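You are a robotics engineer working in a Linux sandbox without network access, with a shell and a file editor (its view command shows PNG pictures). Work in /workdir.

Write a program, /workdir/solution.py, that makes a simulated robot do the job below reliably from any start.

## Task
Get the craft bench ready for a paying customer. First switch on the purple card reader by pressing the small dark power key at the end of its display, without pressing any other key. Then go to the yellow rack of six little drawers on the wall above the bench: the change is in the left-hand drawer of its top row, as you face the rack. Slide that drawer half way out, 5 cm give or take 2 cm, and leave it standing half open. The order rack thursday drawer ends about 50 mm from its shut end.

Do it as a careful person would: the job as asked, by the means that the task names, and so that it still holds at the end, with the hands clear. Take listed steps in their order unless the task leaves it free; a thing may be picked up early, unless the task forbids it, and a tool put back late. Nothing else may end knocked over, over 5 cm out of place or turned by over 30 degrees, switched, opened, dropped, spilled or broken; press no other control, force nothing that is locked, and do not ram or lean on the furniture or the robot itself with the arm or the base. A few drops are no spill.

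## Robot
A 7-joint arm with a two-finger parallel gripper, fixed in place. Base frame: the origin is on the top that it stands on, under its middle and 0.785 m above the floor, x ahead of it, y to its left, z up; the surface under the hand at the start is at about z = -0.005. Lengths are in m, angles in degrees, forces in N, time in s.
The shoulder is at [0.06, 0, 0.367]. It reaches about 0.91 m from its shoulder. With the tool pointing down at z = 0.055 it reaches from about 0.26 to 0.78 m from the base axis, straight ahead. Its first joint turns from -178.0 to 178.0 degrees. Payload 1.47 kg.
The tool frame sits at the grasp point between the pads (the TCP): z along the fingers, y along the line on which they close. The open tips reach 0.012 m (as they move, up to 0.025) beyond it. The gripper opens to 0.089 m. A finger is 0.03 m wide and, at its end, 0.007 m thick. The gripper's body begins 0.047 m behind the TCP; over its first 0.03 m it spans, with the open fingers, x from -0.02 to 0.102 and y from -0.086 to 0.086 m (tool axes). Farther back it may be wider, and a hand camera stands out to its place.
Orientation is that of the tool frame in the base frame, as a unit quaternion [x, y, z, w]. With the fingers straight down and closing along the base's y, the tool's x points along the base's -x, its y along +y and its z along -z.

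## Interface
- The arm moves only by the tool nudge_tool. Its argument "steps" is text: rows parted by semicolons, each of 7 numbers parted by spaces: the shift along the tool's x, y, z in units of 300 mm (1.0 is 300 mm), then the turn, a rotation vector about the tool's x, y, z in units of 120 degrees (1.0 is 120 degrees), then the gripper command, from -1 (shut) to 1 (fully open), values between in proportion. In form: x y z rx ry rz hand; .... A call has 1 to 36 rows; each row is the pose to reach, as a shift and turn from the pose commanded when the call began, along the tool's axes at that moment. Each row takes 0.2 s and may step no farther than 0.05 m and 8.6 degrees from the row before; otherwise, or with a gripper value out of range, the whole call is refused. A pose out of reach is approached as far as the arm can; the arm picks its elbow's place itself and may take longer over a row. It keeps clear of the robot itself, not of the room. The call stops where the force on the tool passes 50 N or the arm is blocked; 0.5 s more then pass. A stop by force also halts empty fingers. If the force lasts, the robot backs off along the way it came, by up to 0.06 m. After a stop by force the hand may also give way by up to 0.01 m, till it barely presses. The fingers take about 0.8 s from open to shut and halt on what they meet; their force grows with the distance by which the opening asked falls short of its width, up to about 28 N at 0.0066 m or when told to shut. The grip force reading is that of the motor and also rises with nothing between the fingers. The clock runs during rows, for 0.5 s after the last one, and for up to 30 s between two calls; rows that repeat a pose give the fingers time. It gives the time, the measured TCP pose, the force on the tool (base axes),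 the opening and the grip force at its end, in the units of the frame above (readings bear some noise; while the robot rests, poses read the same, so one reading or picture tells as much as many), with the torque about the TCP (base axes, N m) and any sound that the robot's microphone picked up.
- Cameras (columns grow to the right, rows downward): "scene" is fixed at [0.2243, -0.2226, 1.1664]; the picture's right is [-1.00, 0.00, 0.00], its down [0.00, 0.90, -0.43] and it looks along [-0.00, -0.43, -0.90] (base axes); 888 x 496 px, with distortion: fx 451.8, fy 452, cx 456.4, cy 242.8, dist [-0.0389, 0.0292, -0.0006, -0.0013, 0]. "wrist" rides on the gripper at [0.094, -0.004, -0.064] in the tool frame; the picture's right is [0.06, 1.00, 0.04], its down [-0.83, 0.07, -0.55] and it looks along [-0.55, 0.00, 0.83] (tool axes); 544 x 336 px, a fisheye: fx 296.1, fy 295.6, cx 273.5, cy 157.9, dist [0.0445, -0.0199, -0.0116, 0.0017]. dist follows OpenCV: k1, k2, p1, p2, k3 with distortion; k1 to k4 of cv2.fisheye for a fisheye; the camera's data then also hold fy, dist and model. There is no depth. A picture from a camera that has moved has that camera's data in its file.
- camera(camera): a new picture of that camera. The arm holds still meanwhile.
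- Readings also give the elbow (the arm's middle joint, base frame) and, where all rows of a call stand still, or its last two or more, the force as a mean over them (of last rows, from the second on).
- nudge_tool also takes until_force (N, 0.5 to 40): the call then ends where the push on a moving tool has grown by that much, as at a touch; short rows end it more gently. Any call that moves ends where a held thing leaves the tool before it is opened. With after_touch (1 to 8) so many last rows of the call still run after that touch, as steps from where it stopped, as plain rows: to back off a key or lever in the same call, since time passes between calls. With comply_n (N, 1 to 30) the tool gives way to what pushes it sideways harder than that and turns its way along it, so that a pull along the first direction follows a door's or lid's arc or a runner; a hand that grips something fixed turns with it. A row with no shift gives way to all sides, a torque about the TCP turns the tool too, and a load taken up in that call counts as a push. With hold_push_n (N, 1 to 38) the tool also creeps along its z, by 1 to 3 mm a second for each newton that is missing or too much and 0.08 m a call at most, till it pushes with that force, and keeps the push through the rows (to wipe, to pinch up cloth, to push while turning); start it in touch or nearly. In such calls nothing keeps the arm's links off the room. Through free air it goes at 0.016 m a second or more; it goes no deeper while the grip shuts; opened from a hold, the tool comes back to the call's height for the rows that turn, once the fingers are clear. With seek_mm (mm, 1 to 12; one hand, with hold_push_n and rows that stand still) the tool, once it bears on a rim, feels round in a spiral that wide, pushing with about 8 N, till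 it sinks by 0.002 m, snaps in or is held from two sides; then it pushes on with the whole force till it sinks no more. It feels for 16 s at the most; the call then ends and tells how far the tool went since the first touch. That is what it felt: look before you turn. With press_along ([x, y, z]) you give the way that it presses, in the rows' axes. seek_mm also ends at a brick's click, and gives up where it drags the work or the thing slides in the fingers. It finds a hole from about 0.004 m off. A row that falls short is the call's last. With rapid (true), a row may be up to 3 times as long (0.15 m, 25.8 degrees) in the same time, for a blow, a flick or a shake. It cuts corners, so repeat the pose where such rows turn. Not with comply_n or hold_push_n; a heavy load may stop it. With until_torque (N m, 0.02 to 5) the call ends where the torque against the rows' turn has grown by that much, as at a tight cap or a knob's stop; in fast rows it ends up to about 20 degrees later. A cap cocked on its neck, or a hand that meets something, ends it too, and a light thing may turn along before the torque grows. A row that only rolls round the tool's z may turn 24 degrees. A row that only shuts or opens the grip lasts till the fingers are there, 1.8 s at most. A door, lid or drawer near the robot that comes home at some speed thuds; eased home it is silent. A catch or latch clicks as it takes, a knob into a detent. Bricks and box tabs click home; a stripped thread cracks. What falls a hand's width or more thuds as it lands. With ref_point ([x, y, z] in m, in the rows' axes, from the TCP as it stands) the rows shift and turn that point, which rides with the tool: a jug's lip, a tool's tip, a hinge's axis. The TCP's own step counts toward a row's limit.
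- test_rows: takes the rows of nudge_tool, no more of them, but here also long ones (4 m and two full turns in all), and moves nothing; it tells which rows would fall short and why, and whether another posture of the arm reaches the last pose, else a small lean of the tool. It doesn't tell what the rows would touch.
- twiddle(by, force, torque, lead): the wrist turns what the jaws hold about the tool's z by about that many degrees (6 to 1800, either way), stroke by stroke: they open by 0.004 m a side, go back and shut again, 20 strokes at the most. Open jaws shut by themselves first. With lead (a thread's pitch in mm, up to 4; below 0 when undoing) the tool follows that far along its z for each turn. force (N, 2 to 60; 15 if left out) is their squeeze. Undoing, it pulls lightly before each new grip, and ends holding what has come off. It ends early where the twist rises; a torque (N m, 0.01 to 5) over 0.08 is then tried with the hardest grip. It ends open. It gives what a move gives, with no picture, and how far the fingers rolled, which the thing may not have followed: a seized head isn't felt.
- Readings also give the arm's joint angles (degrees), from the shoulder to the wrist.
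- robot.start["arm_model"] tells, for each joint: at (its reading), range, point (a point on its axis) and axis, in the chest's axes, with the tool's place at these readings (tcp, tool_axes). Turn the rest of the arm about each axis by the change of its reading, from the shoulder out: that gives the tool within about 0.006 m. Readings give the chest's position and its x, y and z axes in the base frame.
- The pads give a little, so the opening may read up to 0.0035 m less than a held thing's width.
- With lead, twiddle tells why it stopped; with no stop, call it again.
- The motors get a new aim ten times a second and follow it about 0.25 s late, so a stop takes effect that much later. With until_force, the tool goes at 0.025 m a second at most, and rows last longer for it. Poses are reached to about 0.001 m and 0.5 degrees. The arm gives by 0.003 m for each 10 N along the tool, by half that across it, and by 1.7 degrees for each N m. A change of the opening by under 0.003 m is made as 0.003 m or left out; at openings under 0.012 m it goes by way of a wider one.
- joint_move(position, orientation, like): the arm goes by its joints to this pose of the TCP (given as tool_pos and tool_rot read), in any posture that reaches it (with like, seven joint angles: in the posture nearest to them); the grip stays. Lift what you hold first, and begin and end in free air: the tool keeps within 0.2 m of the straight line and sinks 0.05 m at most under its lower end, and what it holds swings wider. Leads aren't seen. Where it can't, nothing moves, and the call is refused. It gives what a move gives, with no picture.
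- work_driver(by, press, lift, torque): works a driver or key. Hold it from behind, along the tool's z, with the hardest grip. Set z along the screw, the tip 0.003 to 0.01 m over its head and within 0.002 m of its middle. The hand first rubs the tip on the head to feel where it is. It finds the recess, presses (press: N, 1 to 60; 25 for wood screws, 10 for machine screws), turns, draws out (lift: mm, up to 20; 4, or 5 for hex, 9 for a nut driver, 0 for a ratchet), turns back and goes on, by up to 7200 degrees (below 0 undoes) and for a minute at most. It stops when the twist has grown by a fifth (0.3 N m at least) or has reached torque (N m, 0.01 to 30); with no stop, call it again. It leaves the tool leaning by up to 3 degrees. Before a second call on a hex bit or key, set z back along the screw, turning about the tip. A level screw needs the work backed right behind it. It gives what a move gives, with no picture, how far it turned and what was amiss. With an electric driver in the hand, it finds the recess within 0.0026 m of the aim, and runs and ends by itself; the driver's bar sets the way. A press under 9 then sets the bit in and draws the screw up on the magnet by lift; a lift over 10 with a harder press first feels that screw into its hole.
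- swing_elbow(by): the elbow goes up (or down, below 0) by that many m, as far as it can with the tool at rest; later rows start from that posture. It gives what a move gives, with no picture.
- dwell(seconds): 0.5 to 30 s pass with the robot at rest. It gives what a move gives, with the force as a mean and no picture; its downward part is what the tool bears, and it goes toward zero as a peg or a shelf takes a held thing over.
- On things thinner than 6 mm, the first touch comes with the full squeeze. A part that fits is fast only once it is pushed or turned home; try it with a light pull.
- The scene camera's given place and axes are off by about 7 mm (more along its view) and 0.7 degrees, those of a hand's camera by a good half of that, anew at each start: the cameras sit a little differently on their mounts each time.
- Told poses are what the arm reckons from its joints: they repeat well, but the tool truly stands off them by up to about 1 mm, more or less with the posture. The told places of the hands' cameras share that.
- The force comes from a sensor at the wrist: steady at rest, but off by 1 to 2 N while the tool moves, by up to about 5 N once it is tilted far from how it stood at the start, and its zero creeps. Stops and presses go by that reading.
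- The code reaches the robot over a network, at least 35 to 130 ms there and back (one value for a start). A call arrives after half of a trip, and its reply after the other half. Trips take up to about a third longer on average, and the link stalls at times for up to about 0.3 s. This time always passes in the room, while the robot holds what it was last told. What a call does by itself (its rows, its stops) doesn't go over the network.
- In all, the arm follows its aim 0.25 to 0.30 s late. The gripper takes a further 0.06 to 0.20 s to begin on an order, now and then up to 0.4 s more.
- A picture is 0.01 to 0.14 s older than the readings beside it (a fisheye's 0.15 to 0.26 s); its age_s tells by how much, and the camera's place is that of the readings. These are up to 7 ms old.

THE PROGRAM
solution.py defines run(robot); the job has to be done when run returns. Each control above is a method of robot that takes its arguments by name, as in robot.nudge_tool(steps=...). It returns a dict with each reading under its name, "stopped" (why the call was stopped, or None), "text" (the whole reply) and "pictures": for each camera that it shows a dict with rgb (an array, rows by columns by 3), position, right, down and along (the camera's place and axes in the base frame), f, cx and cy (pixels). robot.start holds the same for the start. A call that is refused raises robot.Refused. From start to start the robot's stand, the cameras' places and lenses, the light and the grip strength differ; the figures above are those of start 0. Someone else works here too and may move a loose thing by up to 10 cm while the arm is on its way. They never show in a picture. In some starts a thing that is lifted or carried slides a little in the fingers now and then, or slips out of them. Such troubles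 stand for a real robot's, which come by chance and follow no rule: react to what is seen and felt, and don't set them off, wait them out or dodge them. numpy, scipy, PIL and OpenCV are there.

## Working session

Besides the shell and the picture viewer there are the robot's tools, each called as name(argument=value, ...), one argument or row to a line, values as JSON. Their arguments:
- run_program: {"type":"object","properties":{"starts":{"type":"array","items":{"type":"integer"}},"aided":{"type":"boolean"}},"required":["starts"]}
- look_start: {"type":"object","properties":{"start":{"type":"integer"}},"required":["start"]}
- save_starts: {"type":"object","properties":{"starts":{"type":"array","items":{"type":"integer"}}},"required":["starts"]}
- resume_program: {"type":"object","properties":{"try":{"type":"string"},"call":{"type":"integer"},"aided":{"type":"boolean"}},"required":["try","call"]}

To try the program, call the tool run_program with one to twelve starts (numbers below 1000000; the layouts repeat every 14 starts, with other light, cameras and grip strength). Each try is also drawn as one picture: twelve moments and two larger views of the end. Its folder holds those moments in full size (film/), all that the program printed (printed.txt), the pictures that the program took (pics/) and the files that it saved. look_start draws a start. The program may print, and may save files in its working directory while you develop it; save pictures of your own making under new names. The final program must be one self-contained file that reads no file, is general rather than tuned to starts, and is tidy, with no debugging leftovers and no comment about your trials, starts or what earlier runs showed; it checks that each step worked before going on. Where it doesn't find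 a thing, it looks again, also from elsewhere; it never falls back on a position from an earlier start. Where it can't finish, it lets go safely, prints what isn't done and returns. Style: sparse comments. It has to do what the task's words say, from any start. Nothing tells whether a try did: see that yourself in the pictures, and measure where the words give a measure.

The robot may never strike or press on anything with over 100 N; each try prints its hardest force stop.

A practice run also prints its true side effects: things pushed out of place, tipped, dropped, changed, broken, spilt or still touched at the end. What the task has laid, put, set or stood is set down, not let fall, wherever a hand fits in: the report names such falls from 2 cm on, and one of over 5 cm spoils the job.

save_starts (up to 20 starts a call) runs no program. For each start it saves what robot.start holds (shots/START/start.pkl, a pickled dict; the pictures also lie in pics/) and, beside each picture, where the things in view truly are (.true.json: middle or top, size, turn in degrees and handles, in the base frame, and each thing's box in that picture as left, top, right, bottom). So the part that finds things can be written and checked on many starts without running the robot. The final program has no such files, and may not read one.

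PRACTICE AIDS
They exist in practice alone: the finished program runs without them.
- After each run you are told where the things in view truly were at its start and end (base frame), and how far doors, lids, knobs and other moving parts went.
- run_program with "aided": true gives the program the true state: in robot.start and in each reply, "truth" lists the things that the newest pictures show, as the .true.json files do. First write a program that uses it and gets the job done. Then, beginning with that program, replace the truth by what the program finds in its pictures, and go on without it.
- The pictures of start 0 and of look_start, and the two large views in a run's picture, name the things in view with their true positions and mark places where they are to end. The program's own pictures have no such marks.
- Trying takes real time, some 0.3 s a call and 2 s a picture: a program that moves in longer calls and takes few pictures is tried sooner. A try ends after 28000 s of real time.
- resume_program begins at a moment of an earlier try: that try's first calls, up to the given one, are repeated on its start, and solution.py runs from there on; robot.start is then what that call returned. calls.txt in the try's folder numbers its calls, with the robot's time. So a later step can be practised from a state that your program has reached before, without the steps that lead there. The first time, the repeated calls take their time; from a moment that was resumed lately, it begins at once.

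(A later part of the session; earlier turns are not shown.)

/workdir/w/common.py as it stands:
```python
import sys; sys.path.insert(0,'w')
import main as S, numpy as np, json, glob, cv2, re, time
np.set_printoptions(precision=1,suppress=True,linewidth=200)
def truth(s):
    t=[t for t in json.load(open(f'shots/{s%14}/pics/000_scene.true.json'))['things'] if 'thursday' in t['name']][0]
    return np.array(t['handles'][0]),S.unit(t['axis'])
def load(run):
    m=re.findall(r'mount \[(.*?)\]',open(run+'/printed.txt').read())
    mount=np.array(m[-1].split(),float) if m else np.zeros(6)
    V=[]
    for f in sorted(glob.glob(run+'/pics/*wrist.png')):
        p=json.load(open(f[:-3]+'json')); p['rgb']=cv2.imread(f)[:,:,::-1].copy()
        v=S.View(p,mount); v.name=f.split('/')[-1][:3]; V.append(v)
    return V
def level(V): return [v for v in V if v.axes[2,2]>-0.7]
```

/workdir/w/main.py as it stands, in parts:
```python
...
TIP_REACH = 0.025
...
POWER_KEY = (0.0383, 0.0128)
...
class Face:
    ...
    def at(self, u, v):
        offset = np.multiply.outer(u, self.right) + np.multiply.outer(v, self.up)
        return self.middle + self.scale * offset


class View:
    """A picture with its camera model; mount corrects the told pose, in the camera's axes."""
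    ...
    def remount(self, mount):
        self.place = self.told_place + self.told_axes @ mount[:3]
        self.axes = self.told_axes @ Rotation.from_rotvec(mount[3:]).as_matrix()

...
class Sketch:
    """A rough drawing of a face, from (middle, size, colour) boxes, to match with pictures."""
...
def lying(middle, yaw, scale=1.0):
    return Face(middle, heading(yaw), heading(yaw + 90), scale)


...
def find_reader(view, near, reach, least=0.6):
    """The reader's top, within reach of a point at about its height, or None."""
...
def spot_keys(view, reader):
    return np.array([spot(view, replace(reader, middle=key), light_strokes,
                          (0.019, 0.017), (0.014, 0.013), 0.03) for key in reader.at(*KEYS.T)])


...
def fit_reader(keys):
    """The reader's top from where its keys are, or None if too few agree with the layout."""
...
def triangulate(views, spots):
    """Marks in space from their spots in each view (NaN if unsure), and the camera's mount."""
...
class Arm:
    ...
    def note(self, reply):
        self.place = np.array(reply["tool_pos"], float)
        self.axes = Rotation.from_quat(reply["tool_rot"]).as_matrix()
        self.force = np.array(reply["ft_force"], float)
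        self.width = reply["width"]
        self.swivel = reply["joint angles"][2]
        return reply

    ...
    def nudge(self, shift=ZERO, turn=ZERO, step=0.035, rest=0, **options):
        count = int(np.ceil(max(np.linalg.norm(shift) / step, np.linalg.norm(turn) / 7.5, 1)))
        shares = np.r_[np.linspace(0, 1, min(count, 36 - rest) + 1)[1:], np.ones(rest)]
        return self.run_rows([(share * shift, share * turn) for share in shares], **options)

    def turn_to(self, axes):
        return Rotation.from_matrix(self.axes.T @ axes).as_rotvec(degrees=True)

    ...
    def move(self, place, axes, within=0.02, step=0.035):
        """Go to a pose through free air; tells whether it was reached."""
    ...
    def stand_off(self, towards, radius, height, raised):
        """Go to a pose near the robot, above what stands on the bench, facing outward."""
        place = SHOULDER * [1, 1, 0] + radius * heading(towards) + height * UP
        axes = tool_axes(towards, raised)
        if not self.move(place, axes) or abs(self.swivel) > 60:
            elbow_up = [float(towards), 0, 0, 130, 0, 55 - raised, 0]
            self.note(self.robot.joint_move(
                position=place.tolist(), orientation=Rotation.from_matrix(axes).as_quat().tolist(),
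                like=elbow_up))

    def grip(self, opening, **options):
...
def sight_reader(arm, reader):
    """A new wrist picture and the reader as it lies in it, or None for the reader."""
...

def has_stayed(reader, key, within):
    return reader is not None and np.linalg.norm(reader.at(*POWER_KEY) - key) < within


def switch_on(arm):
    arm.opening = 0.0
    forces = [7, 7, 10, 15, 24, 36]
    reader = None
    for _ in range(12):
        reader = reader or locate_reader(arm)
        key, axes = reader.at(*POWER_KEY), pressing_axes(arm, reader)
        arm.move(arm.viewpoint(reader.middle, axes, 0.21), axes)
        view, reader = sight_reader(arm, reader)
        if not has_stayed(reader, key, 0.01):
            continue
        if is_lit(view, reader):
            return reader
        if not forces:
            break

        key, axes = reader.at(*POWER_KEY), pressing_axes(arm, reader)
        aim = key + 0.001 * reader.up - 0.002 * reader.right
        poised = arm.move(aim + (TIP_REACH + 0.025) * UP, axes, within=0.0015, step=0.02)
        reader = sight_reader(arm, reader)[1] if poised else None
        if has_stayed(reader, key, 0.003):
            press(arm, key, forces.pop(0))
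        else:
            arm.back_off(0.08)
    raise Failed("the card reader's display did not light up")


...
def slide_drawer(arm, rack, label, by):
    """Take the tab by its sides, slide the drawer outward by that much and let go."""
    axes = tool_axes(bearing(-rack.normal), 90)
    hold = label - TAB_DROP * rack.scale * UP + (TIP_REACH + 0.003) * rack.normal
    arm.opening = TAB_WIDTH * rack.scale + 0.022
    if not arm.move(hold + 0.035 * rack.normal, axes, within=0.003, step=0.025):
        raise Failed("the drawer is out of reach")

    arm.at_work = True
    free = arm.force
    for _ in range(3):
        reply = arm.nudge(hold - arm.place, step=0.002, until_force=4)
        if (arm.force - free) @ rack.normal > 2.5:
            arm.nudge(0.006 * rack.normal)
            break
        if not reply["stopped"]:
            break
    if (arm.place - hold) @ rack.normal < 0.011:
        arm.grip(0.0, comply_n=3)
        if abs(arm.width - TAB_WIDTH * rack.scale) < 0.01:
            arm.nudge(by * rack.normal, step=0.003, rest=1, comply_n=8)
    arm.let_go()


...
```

```bash
cd /workdir && cat > w/t8.py <<'EOF'
from common import *
np.set_printoptions(precision=1)
keys={}
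for s in range(60):
    for t in json.load(open(f'shots/{s}/pics/000_scene.true.json'))['things']:
        if 'power' in t['name']: keys[s%14]=np.array(t['handles'][0])
sc=[]
ob=S.Sketch.best
def best(self,*a):
    r=ob(self,*a); sc.append(r[0]); return r
S.Sketch.best=best
class A:
    def __init__(s,v): s.v=v
    def look(s): return s.v
for run in sys.argv[1:]:
    s=int(run.split('start')[1]); V=load(run)[1:]
    for v in V: v.remount(np.zeros(6))
    r=S.lying(np.r_[keys[s%14][:2],0.02],0); sp=[]
    for v in V[:4]:
        _,r=S.sight_reader(A(v),r); sp.append(S.spot_keys(v,r))
    k,m=S.triangulate(V[:4],sp); r=S.fit_reader(k)
    out=[f'{s} n{np.isfinite(k[:,0]).sum()} {(r.at(*S.POWER_KEY)-keys[s%14])*1000} s{r.scale:.3f}']
    for v in V[4:]:
        if v.axes[2,2]>-0.7: break
        v.remount(m); _,q=S.sight_reader(A(v),r)
        out.append(f'| {max(sc[-4:]):.2f} '+('None' if q is None else f'{(q.at(*S.POWER_KEY)-keys[s%14])[:2]*1000} s{q.scale:.3f}'))
        r=q or r
    print(*out)
EOF
python w/t8.py runs/017_* runs/012_start11 runs/012_start12; python - <<'EOF'
import pickle,numpy as np
for s in range(60):
    st=pickle.load(open(f'/workdir/shots/{s}/start.pkl','rb'))
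    q=np.round(st['joint angles']).astype(int)
    print(s,np.round(st['tool_pos'],2).tolist(),q.tolist(),end=' | ' if s%2==0 else '\n')
EOF
```

```text
1000 n13 [-0.4  0.4  0.6] s1.000 | 0.91 [-0.2 -0.4] s0.998 | 0.84 [-0.6  0.1] s1.002 | 0.79 [0.4 0.1] s0.994
1001 n13 [ 0.4 -0.8  2.2] s1.018 | 0.91 [-0.3 -0.4] s1.019 | 0.89 [-0.4 -0.7] s1.032 | 0.80 [ 0.7 -0.7] s1.018
1002 n13 [-1.3  0.3  0.6] s0.983 | 0.87 [-1.   0.3] s0.984 | 0.68 [-0.3 -2.2] s0.977 | 0.72 [-0.6  0.2] s0.985
1003 n13 [-0.2  0.5  1.4] s1.013 | 0.90 [-0.8  0.7] s1.014 | 0.88 [-0.4  0.9] s1.026 | 0.79 [-0.4 -0.5] s1.019
1004 n12 [-1.  -0.1  0.2] s1.019 | 0.90 [-1.   0.3] s1.022 | 0.77 [-2.8  0.2] s1.051 | 0.76 [-0.6 -0.5] s1.023
1005 n13 [-0.2 -0.7 -0.3] s0.978 | 0.85 [ 0.7 -0.1] s0.975 | 0.59 [ 2.6 -2.8] s0.966 | 0.83 [ 1.3 -0.2] s0.982 | 0.58 [ 2.7 -2.8] s0.966 | 0.67 [ 1.  -0.3] s0.976
1006 n13 [ 0.6  1.  -0.2] s1.001 | 0.87 [0.6 0.6] s1.002 | 0.64 [-0.5  0.7] s1.000 | 0.67 [0.8 0.5] s1.001
1007 n13 [0.3 0.9 3.4] s0.982 | 0.91 [0.5 0.7] s0.980 | 0.86 [1.7 0.9] s0.968 | 0.84 [-0.3 -0.1] s0.985
1008 n13 [ 0.3 -1.2 -0.5] s0.991 | 0.90 [ 0.4 -0.9] s0.986 | 0.81 [-0.2 -1.8] s0.988 | 0.79 [ 0.4 -1. ] s0.984
1009 n13 [-0.2  0.2  0.7] s0.999 | 0.91 [0.  0.7] s0.996 | 0.90 [-0.1 -0.3] s1.002 | 0.82 [0.6 0. ] s0.996
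1010 n13 [0.9 0.2 0.6] s0.988 | 0.91 [1.1 0.2] s0.984 | 0.88 [1.6 0.1] s0.975 | 0.83 [ 0.8 -1. ] s0.991
1012 n13 [-0.2  0.5  1.3] s0.988 | 0.92 [ 0.1 -0.2] s0.986 | 0.88 [1.  0.6] s0.971 | 0.81 [ 0.9 -1. ] s0.986
11 n13 [-2.   1.2  0.4] s0.999 | 0.86 [-2.   0.9] s1.001 | 0.68 [-1.8  0.7] s1.005 | 0.71 [-2.3  0.3] s0.996
12 n13 [-0.1  0.4 -0.1] s0.998 | 0.89 [-0.  0.] s0.998 | 0.65 [-1.   0.1] s0.999 | 0.72 [0.4 0.1] s1.000
0 [-0.03, -0.37, 0.57] [-107, -12, 3, 89, 1, 103, 76] | 1 [-0.03, -0.36, 0.55] [-109, -16, 4, 96, 1, 100, 74]
2 [0.33, -0.21, 0.59] [-42, -18, 2, 91, 1, 106, 141] | 3 [0.31, -0.09, 0.66] [-42, -23, 12, 80, 6, 123, 152]
4 [0.14, -0.29, 0.65] [-81, -17, 4, 77, 1, 120, 103] | 5 [0.39, -0.11, 0.61] [-52, -17, 24, 84, 8, 111, 154]
6 [0.1, -0.38, 0.59] [-86, -11, 2, 85, 0, 106, 96] | 7 [0.05, -0.32, 0.64] [-100, -15, 6, 77, 2, 118, 87]
8 [0.39, -0.06, 0.58] [-101, -45, 43, 92, 34, 119, 130] | 9 [0.23, -0.32, 0.59] [-66, -14, 3, 88, 1, 107, 118]
10 [0.27, -0.18, 0.65] [-40, -22, 0, 82, 0, 120, 140] | 11 [0.39, -0.05, 0.58] [-100, -44, 43, 90, 34, 121, 132]
12 [0.35, -0.18, 0.62] [-46, -15, 10, 81, 3, 113, 145] | 13 [0.26, -0.3, 0.58] [-61, -16, 4, 91, 1, 105, 122]
14 [0.3, -0.12, 0.65] [-42, -24, 9, 83, 4, 120, 148] | 15 [0.06, -0.31, 0.62] [-93, -20, 2, 87, 1, 113, 89]
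16 [0.27, -0.25, 0.58] [-56, -22, 4, 96, 2, 105, 128] | 17 [-0.02, -0.39, 0.58] [-104, -8, 2, 84, 0, 104, 78]
18 [0.01, -0.39, 0.59] [-100, -8, 2, 82, 0, 106, 83] | 19 [0.15, -0.36, 0.61] [-66, -9, -9, 78, -2, 111, 105]
20 [-0.07, -0.39, 0.55] [-110, -10, 2, 91, 0, 99, 72] | 21 [0.23, -0.3, 0.59] [-62, -17, 2, 90, 0, 107, 120]
22 [0.17, -0.41, 0.58] [-82, -3, 7, 79, 0, 104, 105] | 23 [0.06, -0.37, 0.59] [-93, -13, 2, 87, 1, 106, 89]
24 [0.31, -0.07, 0.66] [-41, -24, 14, 81, 6, 122, 155] | 25 [0.18, -0.38, 0.58] [-74, -8, 1, 83, 0, 105, 107]
26 [0.38, -0.11, 0.6] [-108, -40, 44, 86, 31, 120, 126] | 27 [0.41, -0.13, 0.6] [-49, -13, 23, 84, 6, 108, 155]
28 [0.18, -0.26, 0.63] [-69, -22, 3, 86, 1, 116, 114] | 29 [0.02, -0.32, 0.62] [-102, -18, 3, 86, 1, 112, 81]
30 [0.34, -0.19, 0.59] [-42, -18, 6, 90, 2, 107, 144] | 31 [0.06, -0.39, 0.54] [-93, -13, 3, 94, 0, 98, 90]
32 [0.31, -0.24, 0.64] [-31, -10, -9, 72, -2, 118, 139] | 33 [-0.01, -0.32, 0.63] [-107, -16, 4, 82, 1, 114, 77]
34 [0.18, -0.27, 0.66] [-72, -17, 3, 75, 1, 122, 112] | 35 [0.05, -0.32, 0.62] [-96, -19, 2, 87, 1, 112, 87]
36 [0.32, -0.03, 0.67] [82, -38, -34, 74, -29, 134, -146] | 37 [0.33, -0.2, 0.59] [-41, -18, 4, 90, 1, 108, 143]
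38 [0.3, -0.2, 0.6] [-40, -21, -1, 91, 0, 110, 140] | 39 [0.37, -0.12, 0.63] [-49, -15, 20, 79, 6, 115, 152]
40 [0.28, -0.27, 0.59] [-54, -16, 3, 89, 1, 107, 129] | 41 [0.27, -0.17, 0.67] [-42, -19, 3, 75, 1, 124, 141]
42 [0.35, -0.3, 0.58] [3, -5, -45, 78, -4, 106, 137] | 43 [0.27, -0.18, 0.66] [-41, -20, 0, 78, 0, 122, 140]
44 [0.01, -0.32, 0.66] [-102, -11, 3, 70, 1, 121, 81] | 45 [0.22, -0.32, 0.6] [-66, -13, 2, 84, 0, 109, 116]
46 [0.01, -0.39, 0.6] [-88, -7, -8, 78, -1, 108, 83] | 47 [0.33, -0.2, 0.63] [-41, -13, 4, 78, 1, 115, 142]
48 [0.38, -0.1, 0.63] [-52, -17, 24, 81, 8, 114, 154] | 49 [0.09, -0.31, 0.66] [-92, -14, 5, 72, 2, 122, 93]
50 [0.15, -0.36, 0.6] [-80, -11, 2, 84, 0, 108, 103] | 51 [0.27, -0.17, 0.67] [-43, -18, 2, 73, 1, 125, 140]
52 [0.29, -0.21, 0.61] [-42, -21, 0, 89, 0, 112, 137] | 53 [0.39, -0.06, 0.6] [-103, -42, 44, 85, 34, 123, 133]
54 [0.13, -0.37, 0.6] [-82, -11, 2, 82, 0, 108, 100] | 55 [0.26, -0.19, 0.64] [-41, -23, -1, 84, 0, 119, 138]
56 [0.28, -0.23, 0.57] [-43, -25, -2, 100, -1, 104, 134] | 57 [0.31, -0.08, 0.64] [-36, -26, 10, 86, 5, 119, 155]
58 [0.18, -0.27, 0.65] [-65, -19, 0, 79, 0, 120, 114] | 59 [0.23, -0.32, 0.61] [-65, -12, 2, 80, 0, 111, 117]
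```

save_starts(
  starts=[60,61,62,63,64,65,66,67,68,69,70,71,72,73,74,75,76,77,78,79],
)

```text
shots/60: start.pkl, pics/000_scene.true.json, pics/000_wrist.true.json
shots/61: start.pkl, pics/000_scene.true.json, pics/000_wrist.true.json
shots/62: start.pkl, pics/000_scene.true.json, pics/000_wrist.true.json
shots/63: start.pkl, pics/000_scene.true.json, pics/000_wrist.true.json
shots/64: start.pkl, pics/000_scene.true.json, pics/000_wrist.true.json
shots/65: start.pkl, pics/000_scene.true.json, pics/000_wrist.true.json
shots/66: start.pkl, pics/000_scene.true.json, pics/000_wrist.true.json
shots/67: start.pkl, pics/000_scene.true.json, pics/000_wrist.true.json
shots/68: start.pkl, pics/000_scene.true.json, pics/000_wrist.true.json
shots/69: start.pkl, pics/000_scene.true.json, pics/000_wrist.true.json
shots/70: start.pkl, pics/000_scene.true.json, pics/000_wrist.true.json
shots/71: start.pkl, pics/000_scene.true.json, pics/000_wrist.true.json
shots/72: start.pkl, pics/000_scene.true.json, pics/000_wrist.true.json
shots/73: start.pkl, pics/000_scene.true.json, pics/000_wrist.true.json
shots/74: start.pkl, pics/000_scene.true.json, pics/000_wrist.true.json
shots/75: start.pkl, pics/000_scene.true.json, pics/000_wrist.true.json
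shots/76: start.pkl, pics/000_scene.true.json, pics/000_wrist.true.json
shots/77: start.pkl, pics/000_scene.true.json, pics/000_wrist.true.json
shots/78: start.pkl, pics/000_scene.true.json, pics/000_wrist.true.json
shots/79: start.pkl, pics/000_scene.true.json, pics/000_wrist.true.json
```

save_starts(
  starts=[80,81,82,83,84,85,86,87,88,89,90,91,92,93,94,95,96,97,98,99],
)

```text
shots/80: start.pkl, pics/000_scene.true.json, pics/000_wrist.true.json
shots/81: start.pkl, pics/000_scene.true.json, pics/000_wrist.true.json
shots/82: start.pkl, pics/000_scene.true.json, pics/000_wrist.true.json
shots/83: start.pkl, pics/000_scene.true.json, pics/000_wrist.true.json
shots/84: start.pkl, pics/000_scene.true.json, pics/000_wrist.true.json
shots/85: start.pkl, pics/000_scene.true.json, pics/000_wrist.true.json
shots/86: start.pkl, pics/000_scene.true.json, pics/000_wrist.true.json
shots/87: start.pkl, pics/000_scene.true.json, pics/000_wrist.true.json
shots/88: start.pkl, pics/000_scene.true.json, pics/000_wrist.true.json
shots/89: start.pkl, pics/000_scene.true.json, pics/000_wrist.true.json
shots/90: start.pkl, pics/000_scene.true.json, pics/000_wrist.true.json
shots/91: start.pkl, pics/000_scene.true.json, pics/000_wrist.true.json
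shots/92: start.pkl, pics/000_scene.true.json, pics/000_wrist.true.json
shots/93: start.pkl, pics/000_scene.true.json, pics/000_wrist.true.json
shots/94: start.pkl, pics/000_scene.true.json, pics/000_wrist.true.json
shots/95: start.pkl, pics/000_scene.true.json, pics/000_wrist.true.json
shots/96: start.pkl, pics/000_scene.true.json, pics/000_wrist.true.json
shots/97: start.pkl, pics/000_scene.true.json, pics/000_wrist.true.json
shots/98: start.pkl, pics/000_scene.true.json, pics/000_wrist.true.json
shots/99: start.pkl, pics/000_scene.true.json, pics/000_wrist.true.json
```

save_starts(
  starts=[100,101,102,103,104,105,106,107,108,109,110,111,112,113,114,115,116,117,118,119],
)

```text
shots/100: start.pkl, pics/000_scene.true.json, pics/000_wrist.true.json
shots/101: start.pkl, pics/000_scene.true.json, pics/000_wrist.true.json
shots/102: start.pkl, pics/000_scene.true.json, pics/000_wrist.true.json
shots/103: start.pkl, pics/000_scene.true.json, pics/000_wrist.true.json
shots/104: start.pkl, pics/000_scene.true.json, pics/000_wrist.true.json
shots/105: start.pkl, pics/000_scene.true.json, pics/000_wrist.true.json
shots/106: start.pkl, pics/000_scene.true.json, pics/000_wrist.true.json
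shots/107: start.pkl, pics/000_scene.true.json, pics/000_wrist.true.json
shots/108: start.pkl, pics/000_scene.true.json, pics/000_wrist.true.json
shots/109: start.pkl, pics/000_scene.true.json, pics/000_wrist.true.json
shots/110: start.pkl, pics/000_scene.true.json, pics/000_wrist.true.json
shots/111: start.pkl, pics/000_scene.true.json, pics/000_wrist.true.json
shots/112: start.pkl, pics/000_scene.true.json, pics/000_wrist.true.json
shots/113: start.pkl, pics/000_scene.true.json, pics/000_wrist.true.json
shots/114: start.pkl, pics/000_scene.true.json, pics/000_wrist.true.json
shots/115: start.pkl, pics/000_scene.true.json, pics/000_wrist.true.json
shots/116: start.pkl, pics/000_scene.true.json, pics/000_wrist.true.json
shots/117: start.pkl, pics/000_scene.true.json, pics/000_wrist.true.json
shots/118: start.pkl, pics/000_scene.true.json, pics/000_wrist.true.json
shots/119: start.pkl, pics/000_scene.true.json, pics/000_wrist.true.json
```

save_starts(
  starts=[120,121,122,123,124,125,126,127,128,129,130,131,132,133,134,135,136,137,138,139],
)

```text
shots/120: start.pkl, pics/000_scene.true.json, pics/000_wrist.true.json
shots/121: start.pkl, pics/000_scene.true.json, pics/000_wrist.true.json
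shots/122: start.pkl, pics/000_scene.true.json, pics/000_wrist.true.json
shots/123: start.pkl, pics/000_scene.true.json, pics/000_wrist.true.json
shots/124: start.pkl, pics/000_scene.true.json, pics/000_wrist.true.json
shots/125: start.pkl, pics/000_scene.true.json, pics/000_wrist.true.json
shots/126: start.pkl, pics/000_scene.true.json, pics/000_wrist.true.json
shots/127: start.pkl, pics/000_scene.true.json, pics/000_wrist.true.json
shots/128: start.pkl, pics/000_scene.true.json, pics/000_wrist.true.json
shots/129: start.pkl, pics/000_scene.true.json, pics/000_wrist.true.json
shots/130: start.pkl, pics/000_scene.true.json, pics/000_wrist.true.json
shots/131: start.pkl, pics/000_scene.true.json, pics/000_wrist.true.json
shots/132: start.pkl, pics/000_scene.true.json, pics/000_wrist.true.json
shots/133: start.pkl, pics/000_scene.true.json, pics/000_wrist.true.json
shots/134: start.pkl, pics/000_scene.true.json, pics/000_wrist.true.json
shots/135: start.pkl, pics/000_scene.true.json, pics/000_wrist.true.json
shots/136: start.pkl, pics/000_scene.true.json, pics/000_wrist.true.json
shots/137: start.pkl, pics/000_scene.true.json, pics/000_wrist.true.json
shots/138: start.pkl, pics/000_scene.true.json, pics/000_wrist.true.json
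shots/139: start.pkl, pics/000_scene.true.json, pics/000_wrist.true.json
```

```bash
cd /workdir && nproc && cat > w/t9.py <<'EOF'
from common import *
import pickle
from multiprocessing import Pool
keys={}
for s in range(60):
    for t in json.load(open(f'shots/{s}/pics/000_scene.true.json'))['things']:
        if 'power' in t['name']: keys[s%14]=np.array(t['handles'][0])
def one(s):
    cv2.setNumThreads(1)
    st=pickle.load(open(f'shots/{s}/start.pkl','rb')); res=[]
    for c in ('scene','wrist'):
        v=S.View(st['pictures'][c]); al=v.axes[:,2]; drop=v.place[2]-0.02
        r=S.find_reader(v,v.place-al*drop/al[2],min(0.6,1.2*drop))
        res.append(None if r is None else round(1000*float(np.linalg.norm(r.at(*S.POWER_KEY)-keys[s%14]))))
        if r is not None: break
    return s,res,np.round(st['joint angles']).astype(int).tolist()
if __name__=='__main__':
    R=Pool(4).map(one,range(60,140))
    print('worst',max(r[-1] or 0 for _,r,_ in R),'not in scene',[(s,r) for s,r,_ in R if r[0] is None])
    for s,r,q in R:
        if q[6]<0 or abs(q[2])>40: print(s,q)
EOF
timeout 560 python w/t9.py
```

```text
2
worst 30 not in scene []
79 [-117, -44, 42, 77, 38, 132, 124]
88 [103, -54, -39, 83, -45, 134, -138]
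116 [-106, -43, 44, 89, 33, 120, 128]
117 [-100, -44, 44, 88, 34, 122, 134]
120 [-101, -46, 43, 91, 34, 120, 132]
123 [-100, -44, 43, 90, 34, 121, 133]
137 [82, -46, -32, 80, -33, 136, -147]
138 [87, -39, -42, 84, -30, 124, -145]
```

```bash
cd /workdir && python - <<'EOF'
s=open('w/main.py').read()
def rep(a,b):
    global s
    assert s.count(a)==1,a
    s=s.replace(a,b)
rep('''        self.swivel = reply["joint angles"][2]
''','''        self.swivel, self.roll = reply["joint angles"][2], reply["joint angles"][6]
''')
rep('''        if not self.move(place, axes) or abs(self.swivel) > 60:
            elbow_up = [float(towards), 0, 0, 130, 0, 55 - raised, 0]
            self.note(self.robot.joint_move(
                position=place.tolist(), orientation=Rotation.from_matrix(axes).as_quat().tolist(),
                like=elbow_up))
''','''        overwinds = abs(self.roll + self.turn_to(axes)[2]) > 175
        if not overwinds and self.move(place, axes) and abs(self.swivel) < 60:
            return
        orientation = Rotation.from_matrix(axes).as_quat()
        elbow_up = [float(towards), 0, 0, 130, 0, 55 - raised, 0]
        try:
            self.note(self.robot.joint_move(
                position=place.tolist(), orientation=orientation.tolist(), like=elbow_up))
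        except self.robot.Refused:
            self.nudge(turn=np.array([0.0, 0.0, -self.roll]))
            if not self.move(place, axes):
                raise
''')
rep("if has_stayed(reader, key, 0.003):","if has_stayed(reader, key, 0.006):")
rep("(TIP_REACH + 0.003) * rack.normal","(TIP_REACH + 0.005) * rack.normal")
open('w/main.py','w').write(s)
EOF
cat > w/exp.py <<'EOF'

_run = run
class Proxy:
    n = 0
    def __init__(self, robot, start): self._r, self.start = robot, start
    def __getattr__(self, n): return getattr(self._r, n)
    def joint_move(self, **k):
        self.n += 1
        if self.n == 1: raise self._r.Refused("test")
        print('joint move')
        return self._r.joint_move(**k)
def run(robot):
    _run(Proxy(robot, {**robot.dwell(seconds=0.5), "pictures": robot.camera(camera="wrist")["pictures"]}))
EOF
cat w/main.py w/dbg.py w/exp.py > solution.py; python -m py_compile solution.py
```

```text
(no output)
```

resume_program(
  try="017_start1002",
  call=1,
)

```text
start 1002: the program ran to its end; ended at 79 s after 42 calls; force stops 0; side effects: none; picture: runs/026_start1002/film.png
truly, at the start (base frame, m): order rack thursday drawer middle [0.58, -0.685, 0.447], slid to 0.0 (shut 0.0, open 0.101)
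truly, at the end (base frame, m): order rack thursday drawer middle [0.544, -0.652, 0.447], slid to 0.0493 (shut 0.0, open 0.101); coin middle [0.545, -0.628, 0.436], turned -43.0 degrees; order rack monday drawer middle [0.58, -0.685, 0.385], slid to 0.0 (shut 0.0, open 0.101); order rack friday drawer middle [0.512, -0.759, 0.447], slid to 0.0 (shut 0.0, open 0.101); order rack tuesday drawer middle [0.512, -0.759, 0.385], slid to 0.0 (shut 0.0, open 0.101); order rack saturday drawer middle [0.445, -0.832, 0.447], slid to 0.0 (shut 0.0, open 0.101); order rack wednesday drawer middle [0.445, -0.832, 0.385], slid to 0.0 (shut 0.0, open 0.101); gift box lid middle [0.205, -0.529, 0.103], turned 136.0 degrees
truly, parts that move: order rack thursday drawer slides from 0 (shut) to 101 (open) mm: 0 at the start, 0 to 49.3 on the way, 49.3 at the end; card reader seven key slides from 0 (shut) to 2 (open) mm: -0 at the start, -0 to -0 on the way, -0 at the end; card reader four key slides from 0 (shut) to 2 (open) mm: -0 at the start, -0 to -0 on the way, -0 at the end; card reader cancel key slides from 0 (shut) to 2 (open) mm: -0 at the start, -0 to -0 on the way, -0 at the end; card reader one key slides from 0 (shut) to 2 (open) mm: -0 at the start, -0 to -0 on the way, -0 at the end; card reader eight key slides from 0 (shut) to 2 (open) mm: -0 at the start, -0 to -0 on the way, -0 at the end; card reader five key slides from 0 (shut) to 2 (open) mm: -0 at the start, -0 to -0 on the way, -0 at the end; card reader zero key slides from 0 (shut) to 2 (open) mm: -0 at the start, -0 to -0 on the way, -0 at the end
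74  0.025 ] yaw -86.29 s 0.960 key [ 0.4143 -0.4233  0.025 ] [0.6s]
   t 35.6 [0.4141, -0.4173, 0.0864] F [0.1, -0.1, 0.2] w 0.0 q [-9, 48, -45, 107, 47, 46, 6] None click []
   t 37.2 [0.4023, -0.3632, 0.1564] F [0.0, 0.3, -0.2] w 0.0 q [5, 34, -55, 119, 39, 47, 13] None None []
find_reader mid [ 0.3996 -0.3834  0.025 ] yaw -86.00 s 0.970 [0.49, 0.5, 0.63, 0.73] [0.5s]
sight_reader mid [ 0.3991 -0.3841  0.025 ] yaw -86.18 s 0.972 key [ 0.414  -0.4204  0.025 ] [0.5s]
is_lit True [0.0s]
   t 40.0 [0.3585, -0.3375, 0.3] F [0.0, 0.1, -0.2] w 0.0 q [26, -7, -72, 124, -8, 58, 6] None None []
joint move
   t 42.2 [0.3573, -0.3374, 0.2998] F [0.1, -0.3, 0.1] w 0.0 q [-44, -2, -5, 124, 0, 58, 0] None None []
   t 45.6 [0.3915, -0.3753, 0.5499] F [0.3, 0.7, 0.9] w 0.0 q [-51, -19, 2, 154, 0, -45, 1] None None []
find_rack mid [ 0.4766 -0.7308  0.4277] yaw -132.53 s 1.000 [0.75, 0.75, 0.73] [3.0s]
   t 51.5 [0.2955, -0.6322, 0.4592] F [0.1, 0.5, 0.8] w 0.0 q [-71, 34, -21, 101, -50, -66, 42] None None []
   t 53.2 [0.3456, -0.5766, 0.4583] F [0.0, 0.3, 1.1] w 0.0 q [-63, 26, -20, 116, -42, -65, 32] None None []
   t 54.9 [0.3964, -0.522, 0.4592] F [-0.1, 0.2, 0.8] w 0.0 q [-54, 19, -18, 127, -32, -63, 22] None None []
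survey_rack mid [ 0.4752 -0.7251  0.4313] yaw -132.62 s 0.999 [0.71] [2.3s]
locate_drawer label [ 0.5432 -0.6517  0.4629] out -0.0003 [0.2s]
   t 59.8 [0.4954, -0.6079, 0.4408] F [-0.2, 0.6, 1.1] w 0.0552 q [-54, 39, -13, 97, -27, -52, 26] None None []
   t 64.0 [0.5217, -0.6319, 0.4402] F [0.4, 0.3, 1.3] w 0.0552 q [-54, 45, -11, 86, -28, -47, 28] None None []
   t 66.0 [0.5217, -0.6318, 0.4404] F [1.3, 0.0, 1.5] w 0.0319 q [-55, 45, -11, 86, -28, -47, 28] None None []
   t 70.2 [0.4848, -0.598, 0.4406] F [0.4, -1.6, 1.0] w 0.0319 q [-54, 37, -13, 100, -28, -54, 26] None None []
   t 72.0 [0.4841, -0.5974, 0.4406] F [0.4, 0.4, 0.7] w 0.0543 q [-54, 37, -13, 100, -28, -54, 26] None None []
   t 73.6 [0.4396, -0.5576, 0.4408] F [0.4, 0.5, 1.1] w 0.0543 q [-54, 29, -15, 115, -29, -60, 24] None None []
   t 75.7 [0.2937, -0.6256, 0.4618] F [0.1, 0.2, 1.4] w 0.0543 q [-72, 33, -20, 104, -50, -66, 41] None None []
   t 77.3 [0.3457, -0.5719, 0.4622] F [0.6, 0.8, 0.6] w 0.0543 q [-63, 24, -19, 118, -42, -64, 31] None None []
   t 79.0 [0.3956, -0.5158, 0.4619] F [0.0, 0.3, 0.8] w 0.0543 q [-55, 18, -16, 129, -31, -62, 21] None None []
locate_drawer label [ 0.5062 -0.6181  0.4633] out 0.0497 [0.3s]
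Done: the card reader is on and the drawer stands 50 mm out.
```

```bash
cd /workdir && cp w/main.py solution.py; grep -E '   t |joint' $(ls -d runs/* | tail -1)/printed.txt | head -16 | cut -c1-170
```

```text
   t 1.1 [0.3165, -0.0498, 0.6128] F [-0.1, -0.1, 0.0] w 0.0889 q [84, -52, -32, 90, -33, 132, -140] None None []
   t 9.4 [0.3164, -0.0502, 0.6128] F [0.2, -0.2, -0.2] w 0.0 q [36, -34, -23, 94, -14, 117, -30] None None []
   t 12.8 [0.3341, -0.3194, 0.3304] F [-0.2, -0.2, 0.1] w 0.0 q [15, -20, -59, 126, -18, 65, 15] None None []
   t 14.6 [0.3758, -0.3847, 0.2267] F [0.0, -0.1, 0.0] w 0.0 q [6, 24, -61, 118, 26, 53, -20] None None []
   t 17.0 [0.3303, -0.3193, 0.1637] F [-0.1, -0.2, 0.6] w 0.0 q [7, 5, -48, 155, 43, 0, -34] None None []
   t 19.7 [0.3768, -0.3602, 0.1605] F [0.0, 0.0, 0.2] w 0.0 q [8, 31, -58, 124, 38, 46, 9] None None []
   t 22.4 [0.3917, -0.3636, 0.1614] F [-0.1, -0.1, 0.0] w 0.0 q [11, 37, -62, 120, 44, 50, 42] None None []
   t 25.1 [0.4017, -0.3594, 0.1568] F [-0.1, -0.2, 0.1] w 0.0 q [6, 34, -56, 120, 39, 47, 13] None None []
   t 27.9 [0.4141, -0.4174, 0.0747] F [0.3, 0.2, 0.0] w 0.0 q [-9, 50, -44, 106, 49, 45, 6] None None []
   t 35.6 [0.4141, -0.4173, 0.0864] F [0.1, -0.1, 0.2] w 0.0 q [-9, 48, -45, 107, 47, 46, 6] None click []
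   t 37.2 [0.4023, -0.3632, 0.1564] F [0.0, 0.3, -0.2] w 0.0 q [5, 34, -55, 119, 39, 47, 13] None None []
   t 40.0 [0.3585, -0.3375, 0.3] F [0.0, 0.1, -0.2] w 0.0 q [26, -7, -72, 124, -8, 58, 6] None None []
joint move
   t 42.2 [0.3573, -0.3374, 0.2998] F [0.1, -0.3, 0.1] w 0.0 q [-44, -2, -5, 124, 0, 58, 0] None None []
   t 45.6 [0.3915, -0.3753, 0.5499] F [0.3, 0.7, 0.9] w 0.0 q [-51, -19, 2, 154, 0, -45, 1] None None []
   t 51.5 [0.2955, -0.6322, 0.4592] F [0.1, 0.5, 0.8] w 0.0 q [-71, 34, -21, 101, -50, -66, 42] None None []
```

```bash
cd /workdir && python - <<'EOF'
s=open('w/main.py').read()
def rep(a,b):
    global s
    assert s.count(a)==1,a
    s=s.replace(a,b)
rep("def has_stayed(reader, key, within):","def has_stayed(reader, key):")
rep("np.linalg.norm(reader.at(*POWER_KEY) - key) < within","np.linalg.norm(reader.at(*POWER_KEY) - key) < 0.008")
rep("has_stayed(reader, key, 0.006)","has_stayed(reader, key)")
rep("has_stayed(reader, key, 0.01)","has_stayed(reader, key)")
open('w/main.py','w').write(s)
import ast,re
t=ast.parse(s)
names=[n.name for n in ast.walk(t) if isinstance(n,(ast.FunctionDef,ast.ClassDef))]+[x.id for n in t.body if isinstance(n,ast.Assign) for g in n.targets for x in ast.walk(g) if isinstance(x,ast.Name)]
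print('unused:',[n for n in names if len(re.findall(r'\b'+n+r'\b',s))<2])
EOF
cp w/main.py solution.py; sed -n 370,700p solution.py
```

```text
unused: ['run']
# ---------------------------------------------------------------- moving

class Arm:
    def __init__(self, robot):
        self.robot = robot
        self.opening = FULL_OPENING
        self.mount = np.zeros(6)
        self.at_work = False
        self.note(robot.start)
        wrist = View(robot.start["pictures"]["wrist"])
        self.eye = self.axes.T @ (wrist.place - self.place)
        self.gaze = self.axes.T @ wrist.axes @ unit([0.0, -0.2, 1.0])

    def note(self, reply):
        self.place = np.array(reply["tool_pos"], float)
        self.axes = Rotation.from_quat(reply["tool_rot"]).as_matrix()
        self.force = np.array(reply["ft_force"], float)
        self.width = reply["width"]
        self.swivel, self.roll = reply["joint angles"][2], reply["joint angles"][6]
        return reply

    def look(self, camera="wrist"):
        picture = self.robot.camera(camera=camera)["pictures"][camera]
        return View(picture, self.mount) if camera == "wrist" else View(picture)

    def viewpoint(self, target, axes, distance):
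        """The tool's place for the wrist camera to show a target clear above the fingers."""
        return target - axes @ (self.eye + distance * self.gaze)

    def run_rows(self, poses, **options):
        """Go through poses: shifts in base axes, with turns in degrees about the tool's axes."""
        hand = 2 * self.opening / FULL_OPENING - 1
        rows = [np.r_[self.axes.T @ shift / 0.3, turn / 120, hand] for shift, turn in poses]
        steps = "; ".join(" ".join(f"{value:.5f}" for value in row) for row in rows)
        return self.note(self.robot.nudge_tool(steps=steps, **options))

    def nudge(self, shift=ZERO, turn=ZERO, step=0.035, rest=0, **options):
        count = int(np.ceil(max(np.linalg.norm(shift) / step, np.linalg.norm(turn) / 7.5, 1)))
        shares = np.r_[np.linspace(0, 1, min(count, 36 - rest) + 1)[1:], np.ones(rest)]
        return self.run_rows([(share * shift, share * turn) for share in shares], **options)

    def turn_to(self, axes):
        return Rotation.from_matrix(self.axes.T @ axes).as_rotvec(degrees=True)

    def is_at(self, place, axes, within):
        return (np.linalg.norm(place - self.place) < within
                and np.linalg.norm(self.turn_to(axes)) < 1 + 200 * within)

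    def move(self, place, axes, within=0.02, step=0.035):
        """Go to a pose through free air; tells whether it was reached."""
        for _ in range(3):
            before = self.force
            reply = self.nudge(place - self.place, self.turn_to(axes), step, rest=2)
            if self.is_at(place, axes, within):
                return True
            if "force" in str(reply["stopped"]) or np.linalg.norm(self.force - before) > 12:
                raise Failed("something is in the arm's way")
        return False

    def stand_off(self, towards, radius, height, raised):
        """Go to a pose near the robot, above what stands on the bench, facing outward."""
        place = SHOULDER * [1, 1, 0] + radius * heading(towards) + height * UP
        axes = tool_axes(towards, raised)
        overwinds = abs(self.roll + self.turn_to(axes)[2]) > 175
        if not overwinds and self.move(place, axes) and abs(self.swivel) < 60:
            return
        orientation = Rotation.from_matrix(axes).as_quat()
        elbow_up = [float(towards), 0, 0, 130, 0, 55 - raised, 0]
        try:
            self.note(self.robot.joint_move(
                position=place.tolist(), orientation=orientation.tolist(), like=elbow_up))
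        except self.robot.Refused:
            self.nudge(turn=np.array([0.0, 0.0, -self.roll]))
            if not self.move(place, axes):
                raise

    def grip(self, opening, **options):
        self.opening = opening
        self.nudge(rest=4, **options)

    def back_off(self, by):
        self.nudge(-by * self.axes[:, 2], step=0.015, rest=1)
        self.at_work = False

    def let_go(self):
        if self.opening == 0 and self.width > 0.003:
            self.grip(min(self.width + 0.022, FULL_OPENING))
        self.back_off(0.06)


# ---------------------------------------------------------------- the card reader

def search_reader(arm):
    """Look for the reader all over the bench, from more places if need be."""
    start = bearing(arm.place - SHOULDER)
    for turn in (None, 0, 35, 70, 20, -30):
        if turn is not None:
            arm.stand_off(start + turn, 0.4, 0.5, 40)
        for camera in ("scene", "wrist"):
            view = arm.look(camera)
            along = view.axes[:, 2]
            drop = view.place[2] - BENCH_Z - READER_HEIGHT
            reader = find_reader(view, view.place - along * drop / along[2], min(0.6, 1.2 * drop))
            if reader is not None:
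                return reader
    raise Failed("the card reader was not found")


def sight_reader(arm, reader):
    """A new wrist picture and the reader as it lies in it, or None for the reader."""
    view = arm.look()
    reader = find_reader(view, reader.middle, 0.13, least=0.45)
    for _ in range(2):
        if reader is not None:
            reader = fit_reader(spot_keys(view, reader))
    return view, reader


def pressing_axes(arm, reader):
    """Fingers down with their broad side along the display, by the lesser turn of the wrist."""
    side = np.copysign(1, reader.right @ arm.axes[:, 0])
    return tool_axes(bearing(side * reader.right))


def survey_reader(arm, reader):
    """Measure the reader, and the wrist camera's mount, from several sides."""
    outward = bearing(reader.middle - SHOULDER)
    # The swing brings the hand's bulk over the reader, if the wrist turns that far.
    turn = (bearing(-reader.right) - outward + 180) % 360 - 180
    if abs(turn) > 135:
        turn -= np.copysign(180, turn)
    swing = np.copysign(max(abs(turn), 70), turn)
    views, spots = [], []
    for share, raised, distance in ((0, 0, 0.29), (0, 22, 0.24), (0.5, 0, 0.22), (1, 0, 0.22)):
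        axes = tool_axes(outward + share * swing, raised)
        arm.move(arm.viewpoint(reader.at(0.0, -0.025), axes, distance), axes)
        view, reader = sight_reader(arm, reader)
        if reader is None:
            return None
        views.append(view)
        spots.append(spot_keys(view, reader))
    keys, mount = triangulate(views, spots)
    reader = fit_reader(keys)
    if reader is None or np.linalg.norm(mount[:3]) > 0.02 or np.linalg.norm(mount[3:]) > 0.04:
        return None
    arm.mount = mount
    return reader


def locate_reader(arm):
    for _ in range(4):
        if arm.place[2] < 0.3:
            arm.stand_off(bearing(arm.place - SHOULDER), 0.38, 0.33, 0)
        reader = search_reader(arm)
        arm.stand_off(bearing(reader.middle - SHOULDER), 0.42, 0.33, 0)
        reader = survey_reader(arm, reader)
        if reader is not None:
            return reader
    raise Failed("the card reader could not be measured")


def press(arm, key, force):
    """One push with the shut fingertips and straight off again, as every push toggles."""
    gap = arm.place[2] - TIP_REACH - key[2]
    deepest = gap + 0.008 + GIVE_PER_NEWTON * force
    depths = np.r_[np.linspace(0, deepest, 29)[1:], deepest - 0.015, deepest - 0.04]
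    arm.at_work = True
    arm.run_rows([(-depth * UP, ZERO) for depth in depths], until_force=force, after_touch=2)
    arm.at_work = False


def has_stayed(reader, key):
    return reader is not None and np.linalg.norm(reader.at(*POWER_KEY) - key) < 0.008


def switch_on(arm):
    arm.opening = 0.0
    forces = [7, 7, 10, 15, 24, 36]
    reader = None
    for _ in range(12):
        reader = reader or locate_reader(arm)
        key, axes = reader.at(*POWER_KEY), pressing_axes(arm, reader)
        arm.move(arm.viewpoint(reader.middle, axes, 0.21), axes)
        view, reader = sight_reader(arm, reader)
        if not has_stayed(reader, key):
            continue
        if is_lit(view, reader):
            return reader
        if not forces:
            break

        key, axes = reader.at(*POWER_KEY), pressing_axes(arm, reader)
        aim = key + 0.001 * reader.up - 0.002 * reader.right
        poised = arm.move(aim + (TIP_REACH + 0.025) * UP, axes, within=0.0015, step=0.02)
        reader = sight_reader(arm, reader)[1] if poised else None
        if has_stayed(reader, key):
            press(arm, key, forces.pop(0))
        else:
            arm.back_off(0.08)
    raise Failed("the card reader's display did not light up")


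# ---------------------------------------------------------------- the drawer

def view_front(arm, rack, lift):
    """Three pictures side by side, the last from straight before the left-hand drawers."""
    axes = tool_axes(bearing(-rack.normal), 90)
    front = rack.at(*LABELS[0]) + 0.2 * rack.normal + lift * UP
    views = []
    for side in (0.15, 0.075, 0.0):
        arm.move(front + side * rack.right, axes)
        views.append(arm.look())
    return views


def survey_rack(views, rack):
    likeness, rack = match_rack(views[1], rack)
    if likeness < 0.4:
        return None
    for _ in range(2):
        if rack is not None:
            rack = fit_rack(np.array([place_label(views, rack, label, 0.05) for label in LABELS]))
    return rack


def locate_rack(arm, towards):
    """The rack's front, looked for from more places if need be, and pictures of it."""
    for turn, height in ((0, 0.55), (-25, 0.62), (-55, 0.55), (-10, 0.48), (30, 0.55), (65, 0.55)):
        arm.stand_off(towards + turn, 0.5, height, 90)
        rough = find_rack(arm.look())
        if rough is None:
            continue
        for lift in (0.0, 0.03):
            views = view_front(arm, rough, lift)
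            rack = survey_rack(views, rough)
            if rack is not None:
                return rack, views
    raise Failed("the yellow rack was not found")


def locate_drawer(arm, rack, views=None):
    """The middle of the top left drawer's label."""
    for lift in (0.0, 0.025, -0.02):
        label = place_label(views or view_front(arm, rack, lift), rack, LABELS[0], 0.11)
        if np.linalg.norm(np.cross(label - rack.at(*LABELS[0]), rack.normal)) < 0.008:
            return label
        views = None
    raise Failed("the top left drawer could not be made out")


def slide_drawer(arm, rack, label, by):
    """Take the tab by its sides, slide the drawer outward by that much and let go."""
    axes = tool_axes(bearing(-rack.normal), 90)
    hold = label - TAB_DROP * rack.scale * UP + (TIP_REACH + 0.005) * rack.normal
    arm.opening = TAB_WIDTH * rack.scale + 0.022
    if not arm.move(hold + 0.035 * rack.normal, axes, within=0.003, step=0.025):
        raise Failed("the drawer is out of reach")

    arm.at_work = True
    free = arm.force
    for _ in range(3):
        reply = arm.nudge(hold - arm.place, step=0.002, until_force=4)
        if (arm.force - free) @ rack.normal > 2.5:
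            arm.nudge(0.006 * rack.normal)
            break
        if not reply["stopped"]:
            break
    if (arm.place - hold) @ rack.normal < 0.011:
        arm.grip(0.0, comply_n=3)
        if abs(arm.width - TAB_WIDTH * rack.scale) < 0.01:
            arm.nudge(by * rack.normal, step=0.003, rest=1, comply_n=8)
    arm.let_go()


def open_drawer(arm, towards):
    arm.stand_off(towards, 0.45, 0.3, 0)
    rack, views = locate_rack(arm, towards)
    label = locate_drawer(arm, rack, views)
    out = (label - rack.middle) @ rack.normal
    for _ in range(5):
        if abs(HALF_OUT - out) < 0.008:
            break
        slide_drawer(arm, rack, label, HALF_OUT - out)
        label = locate_drawer(arm, rack)
        out = (label - rack.middle) @ rack.normal
    if abs(HALF_OUT - out) > 0.018:
        raise Failed(f"the drawer stays {1000 * out:.0f} mm out")
    return out


def run(robot):
    arm = Arm(robot)
    to_do = ["switching on the card reader", "opening the drawer half way"]
    try:
        reader = switch_on(arm)
        to_do.pop(0)
        out = open_drawer(arm, bearing(reader.middle - SHOULDER))
        print(f"Done: the card reader is on and the drawer stands {1000 * out:.0f} mm out.")
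    except (Failed, robot.Refused) as trouble:
        print(f"Not done: {' and '.join(to_do)} ({trouble}).")
        if arm.at_work:
            arm.let_go()
```

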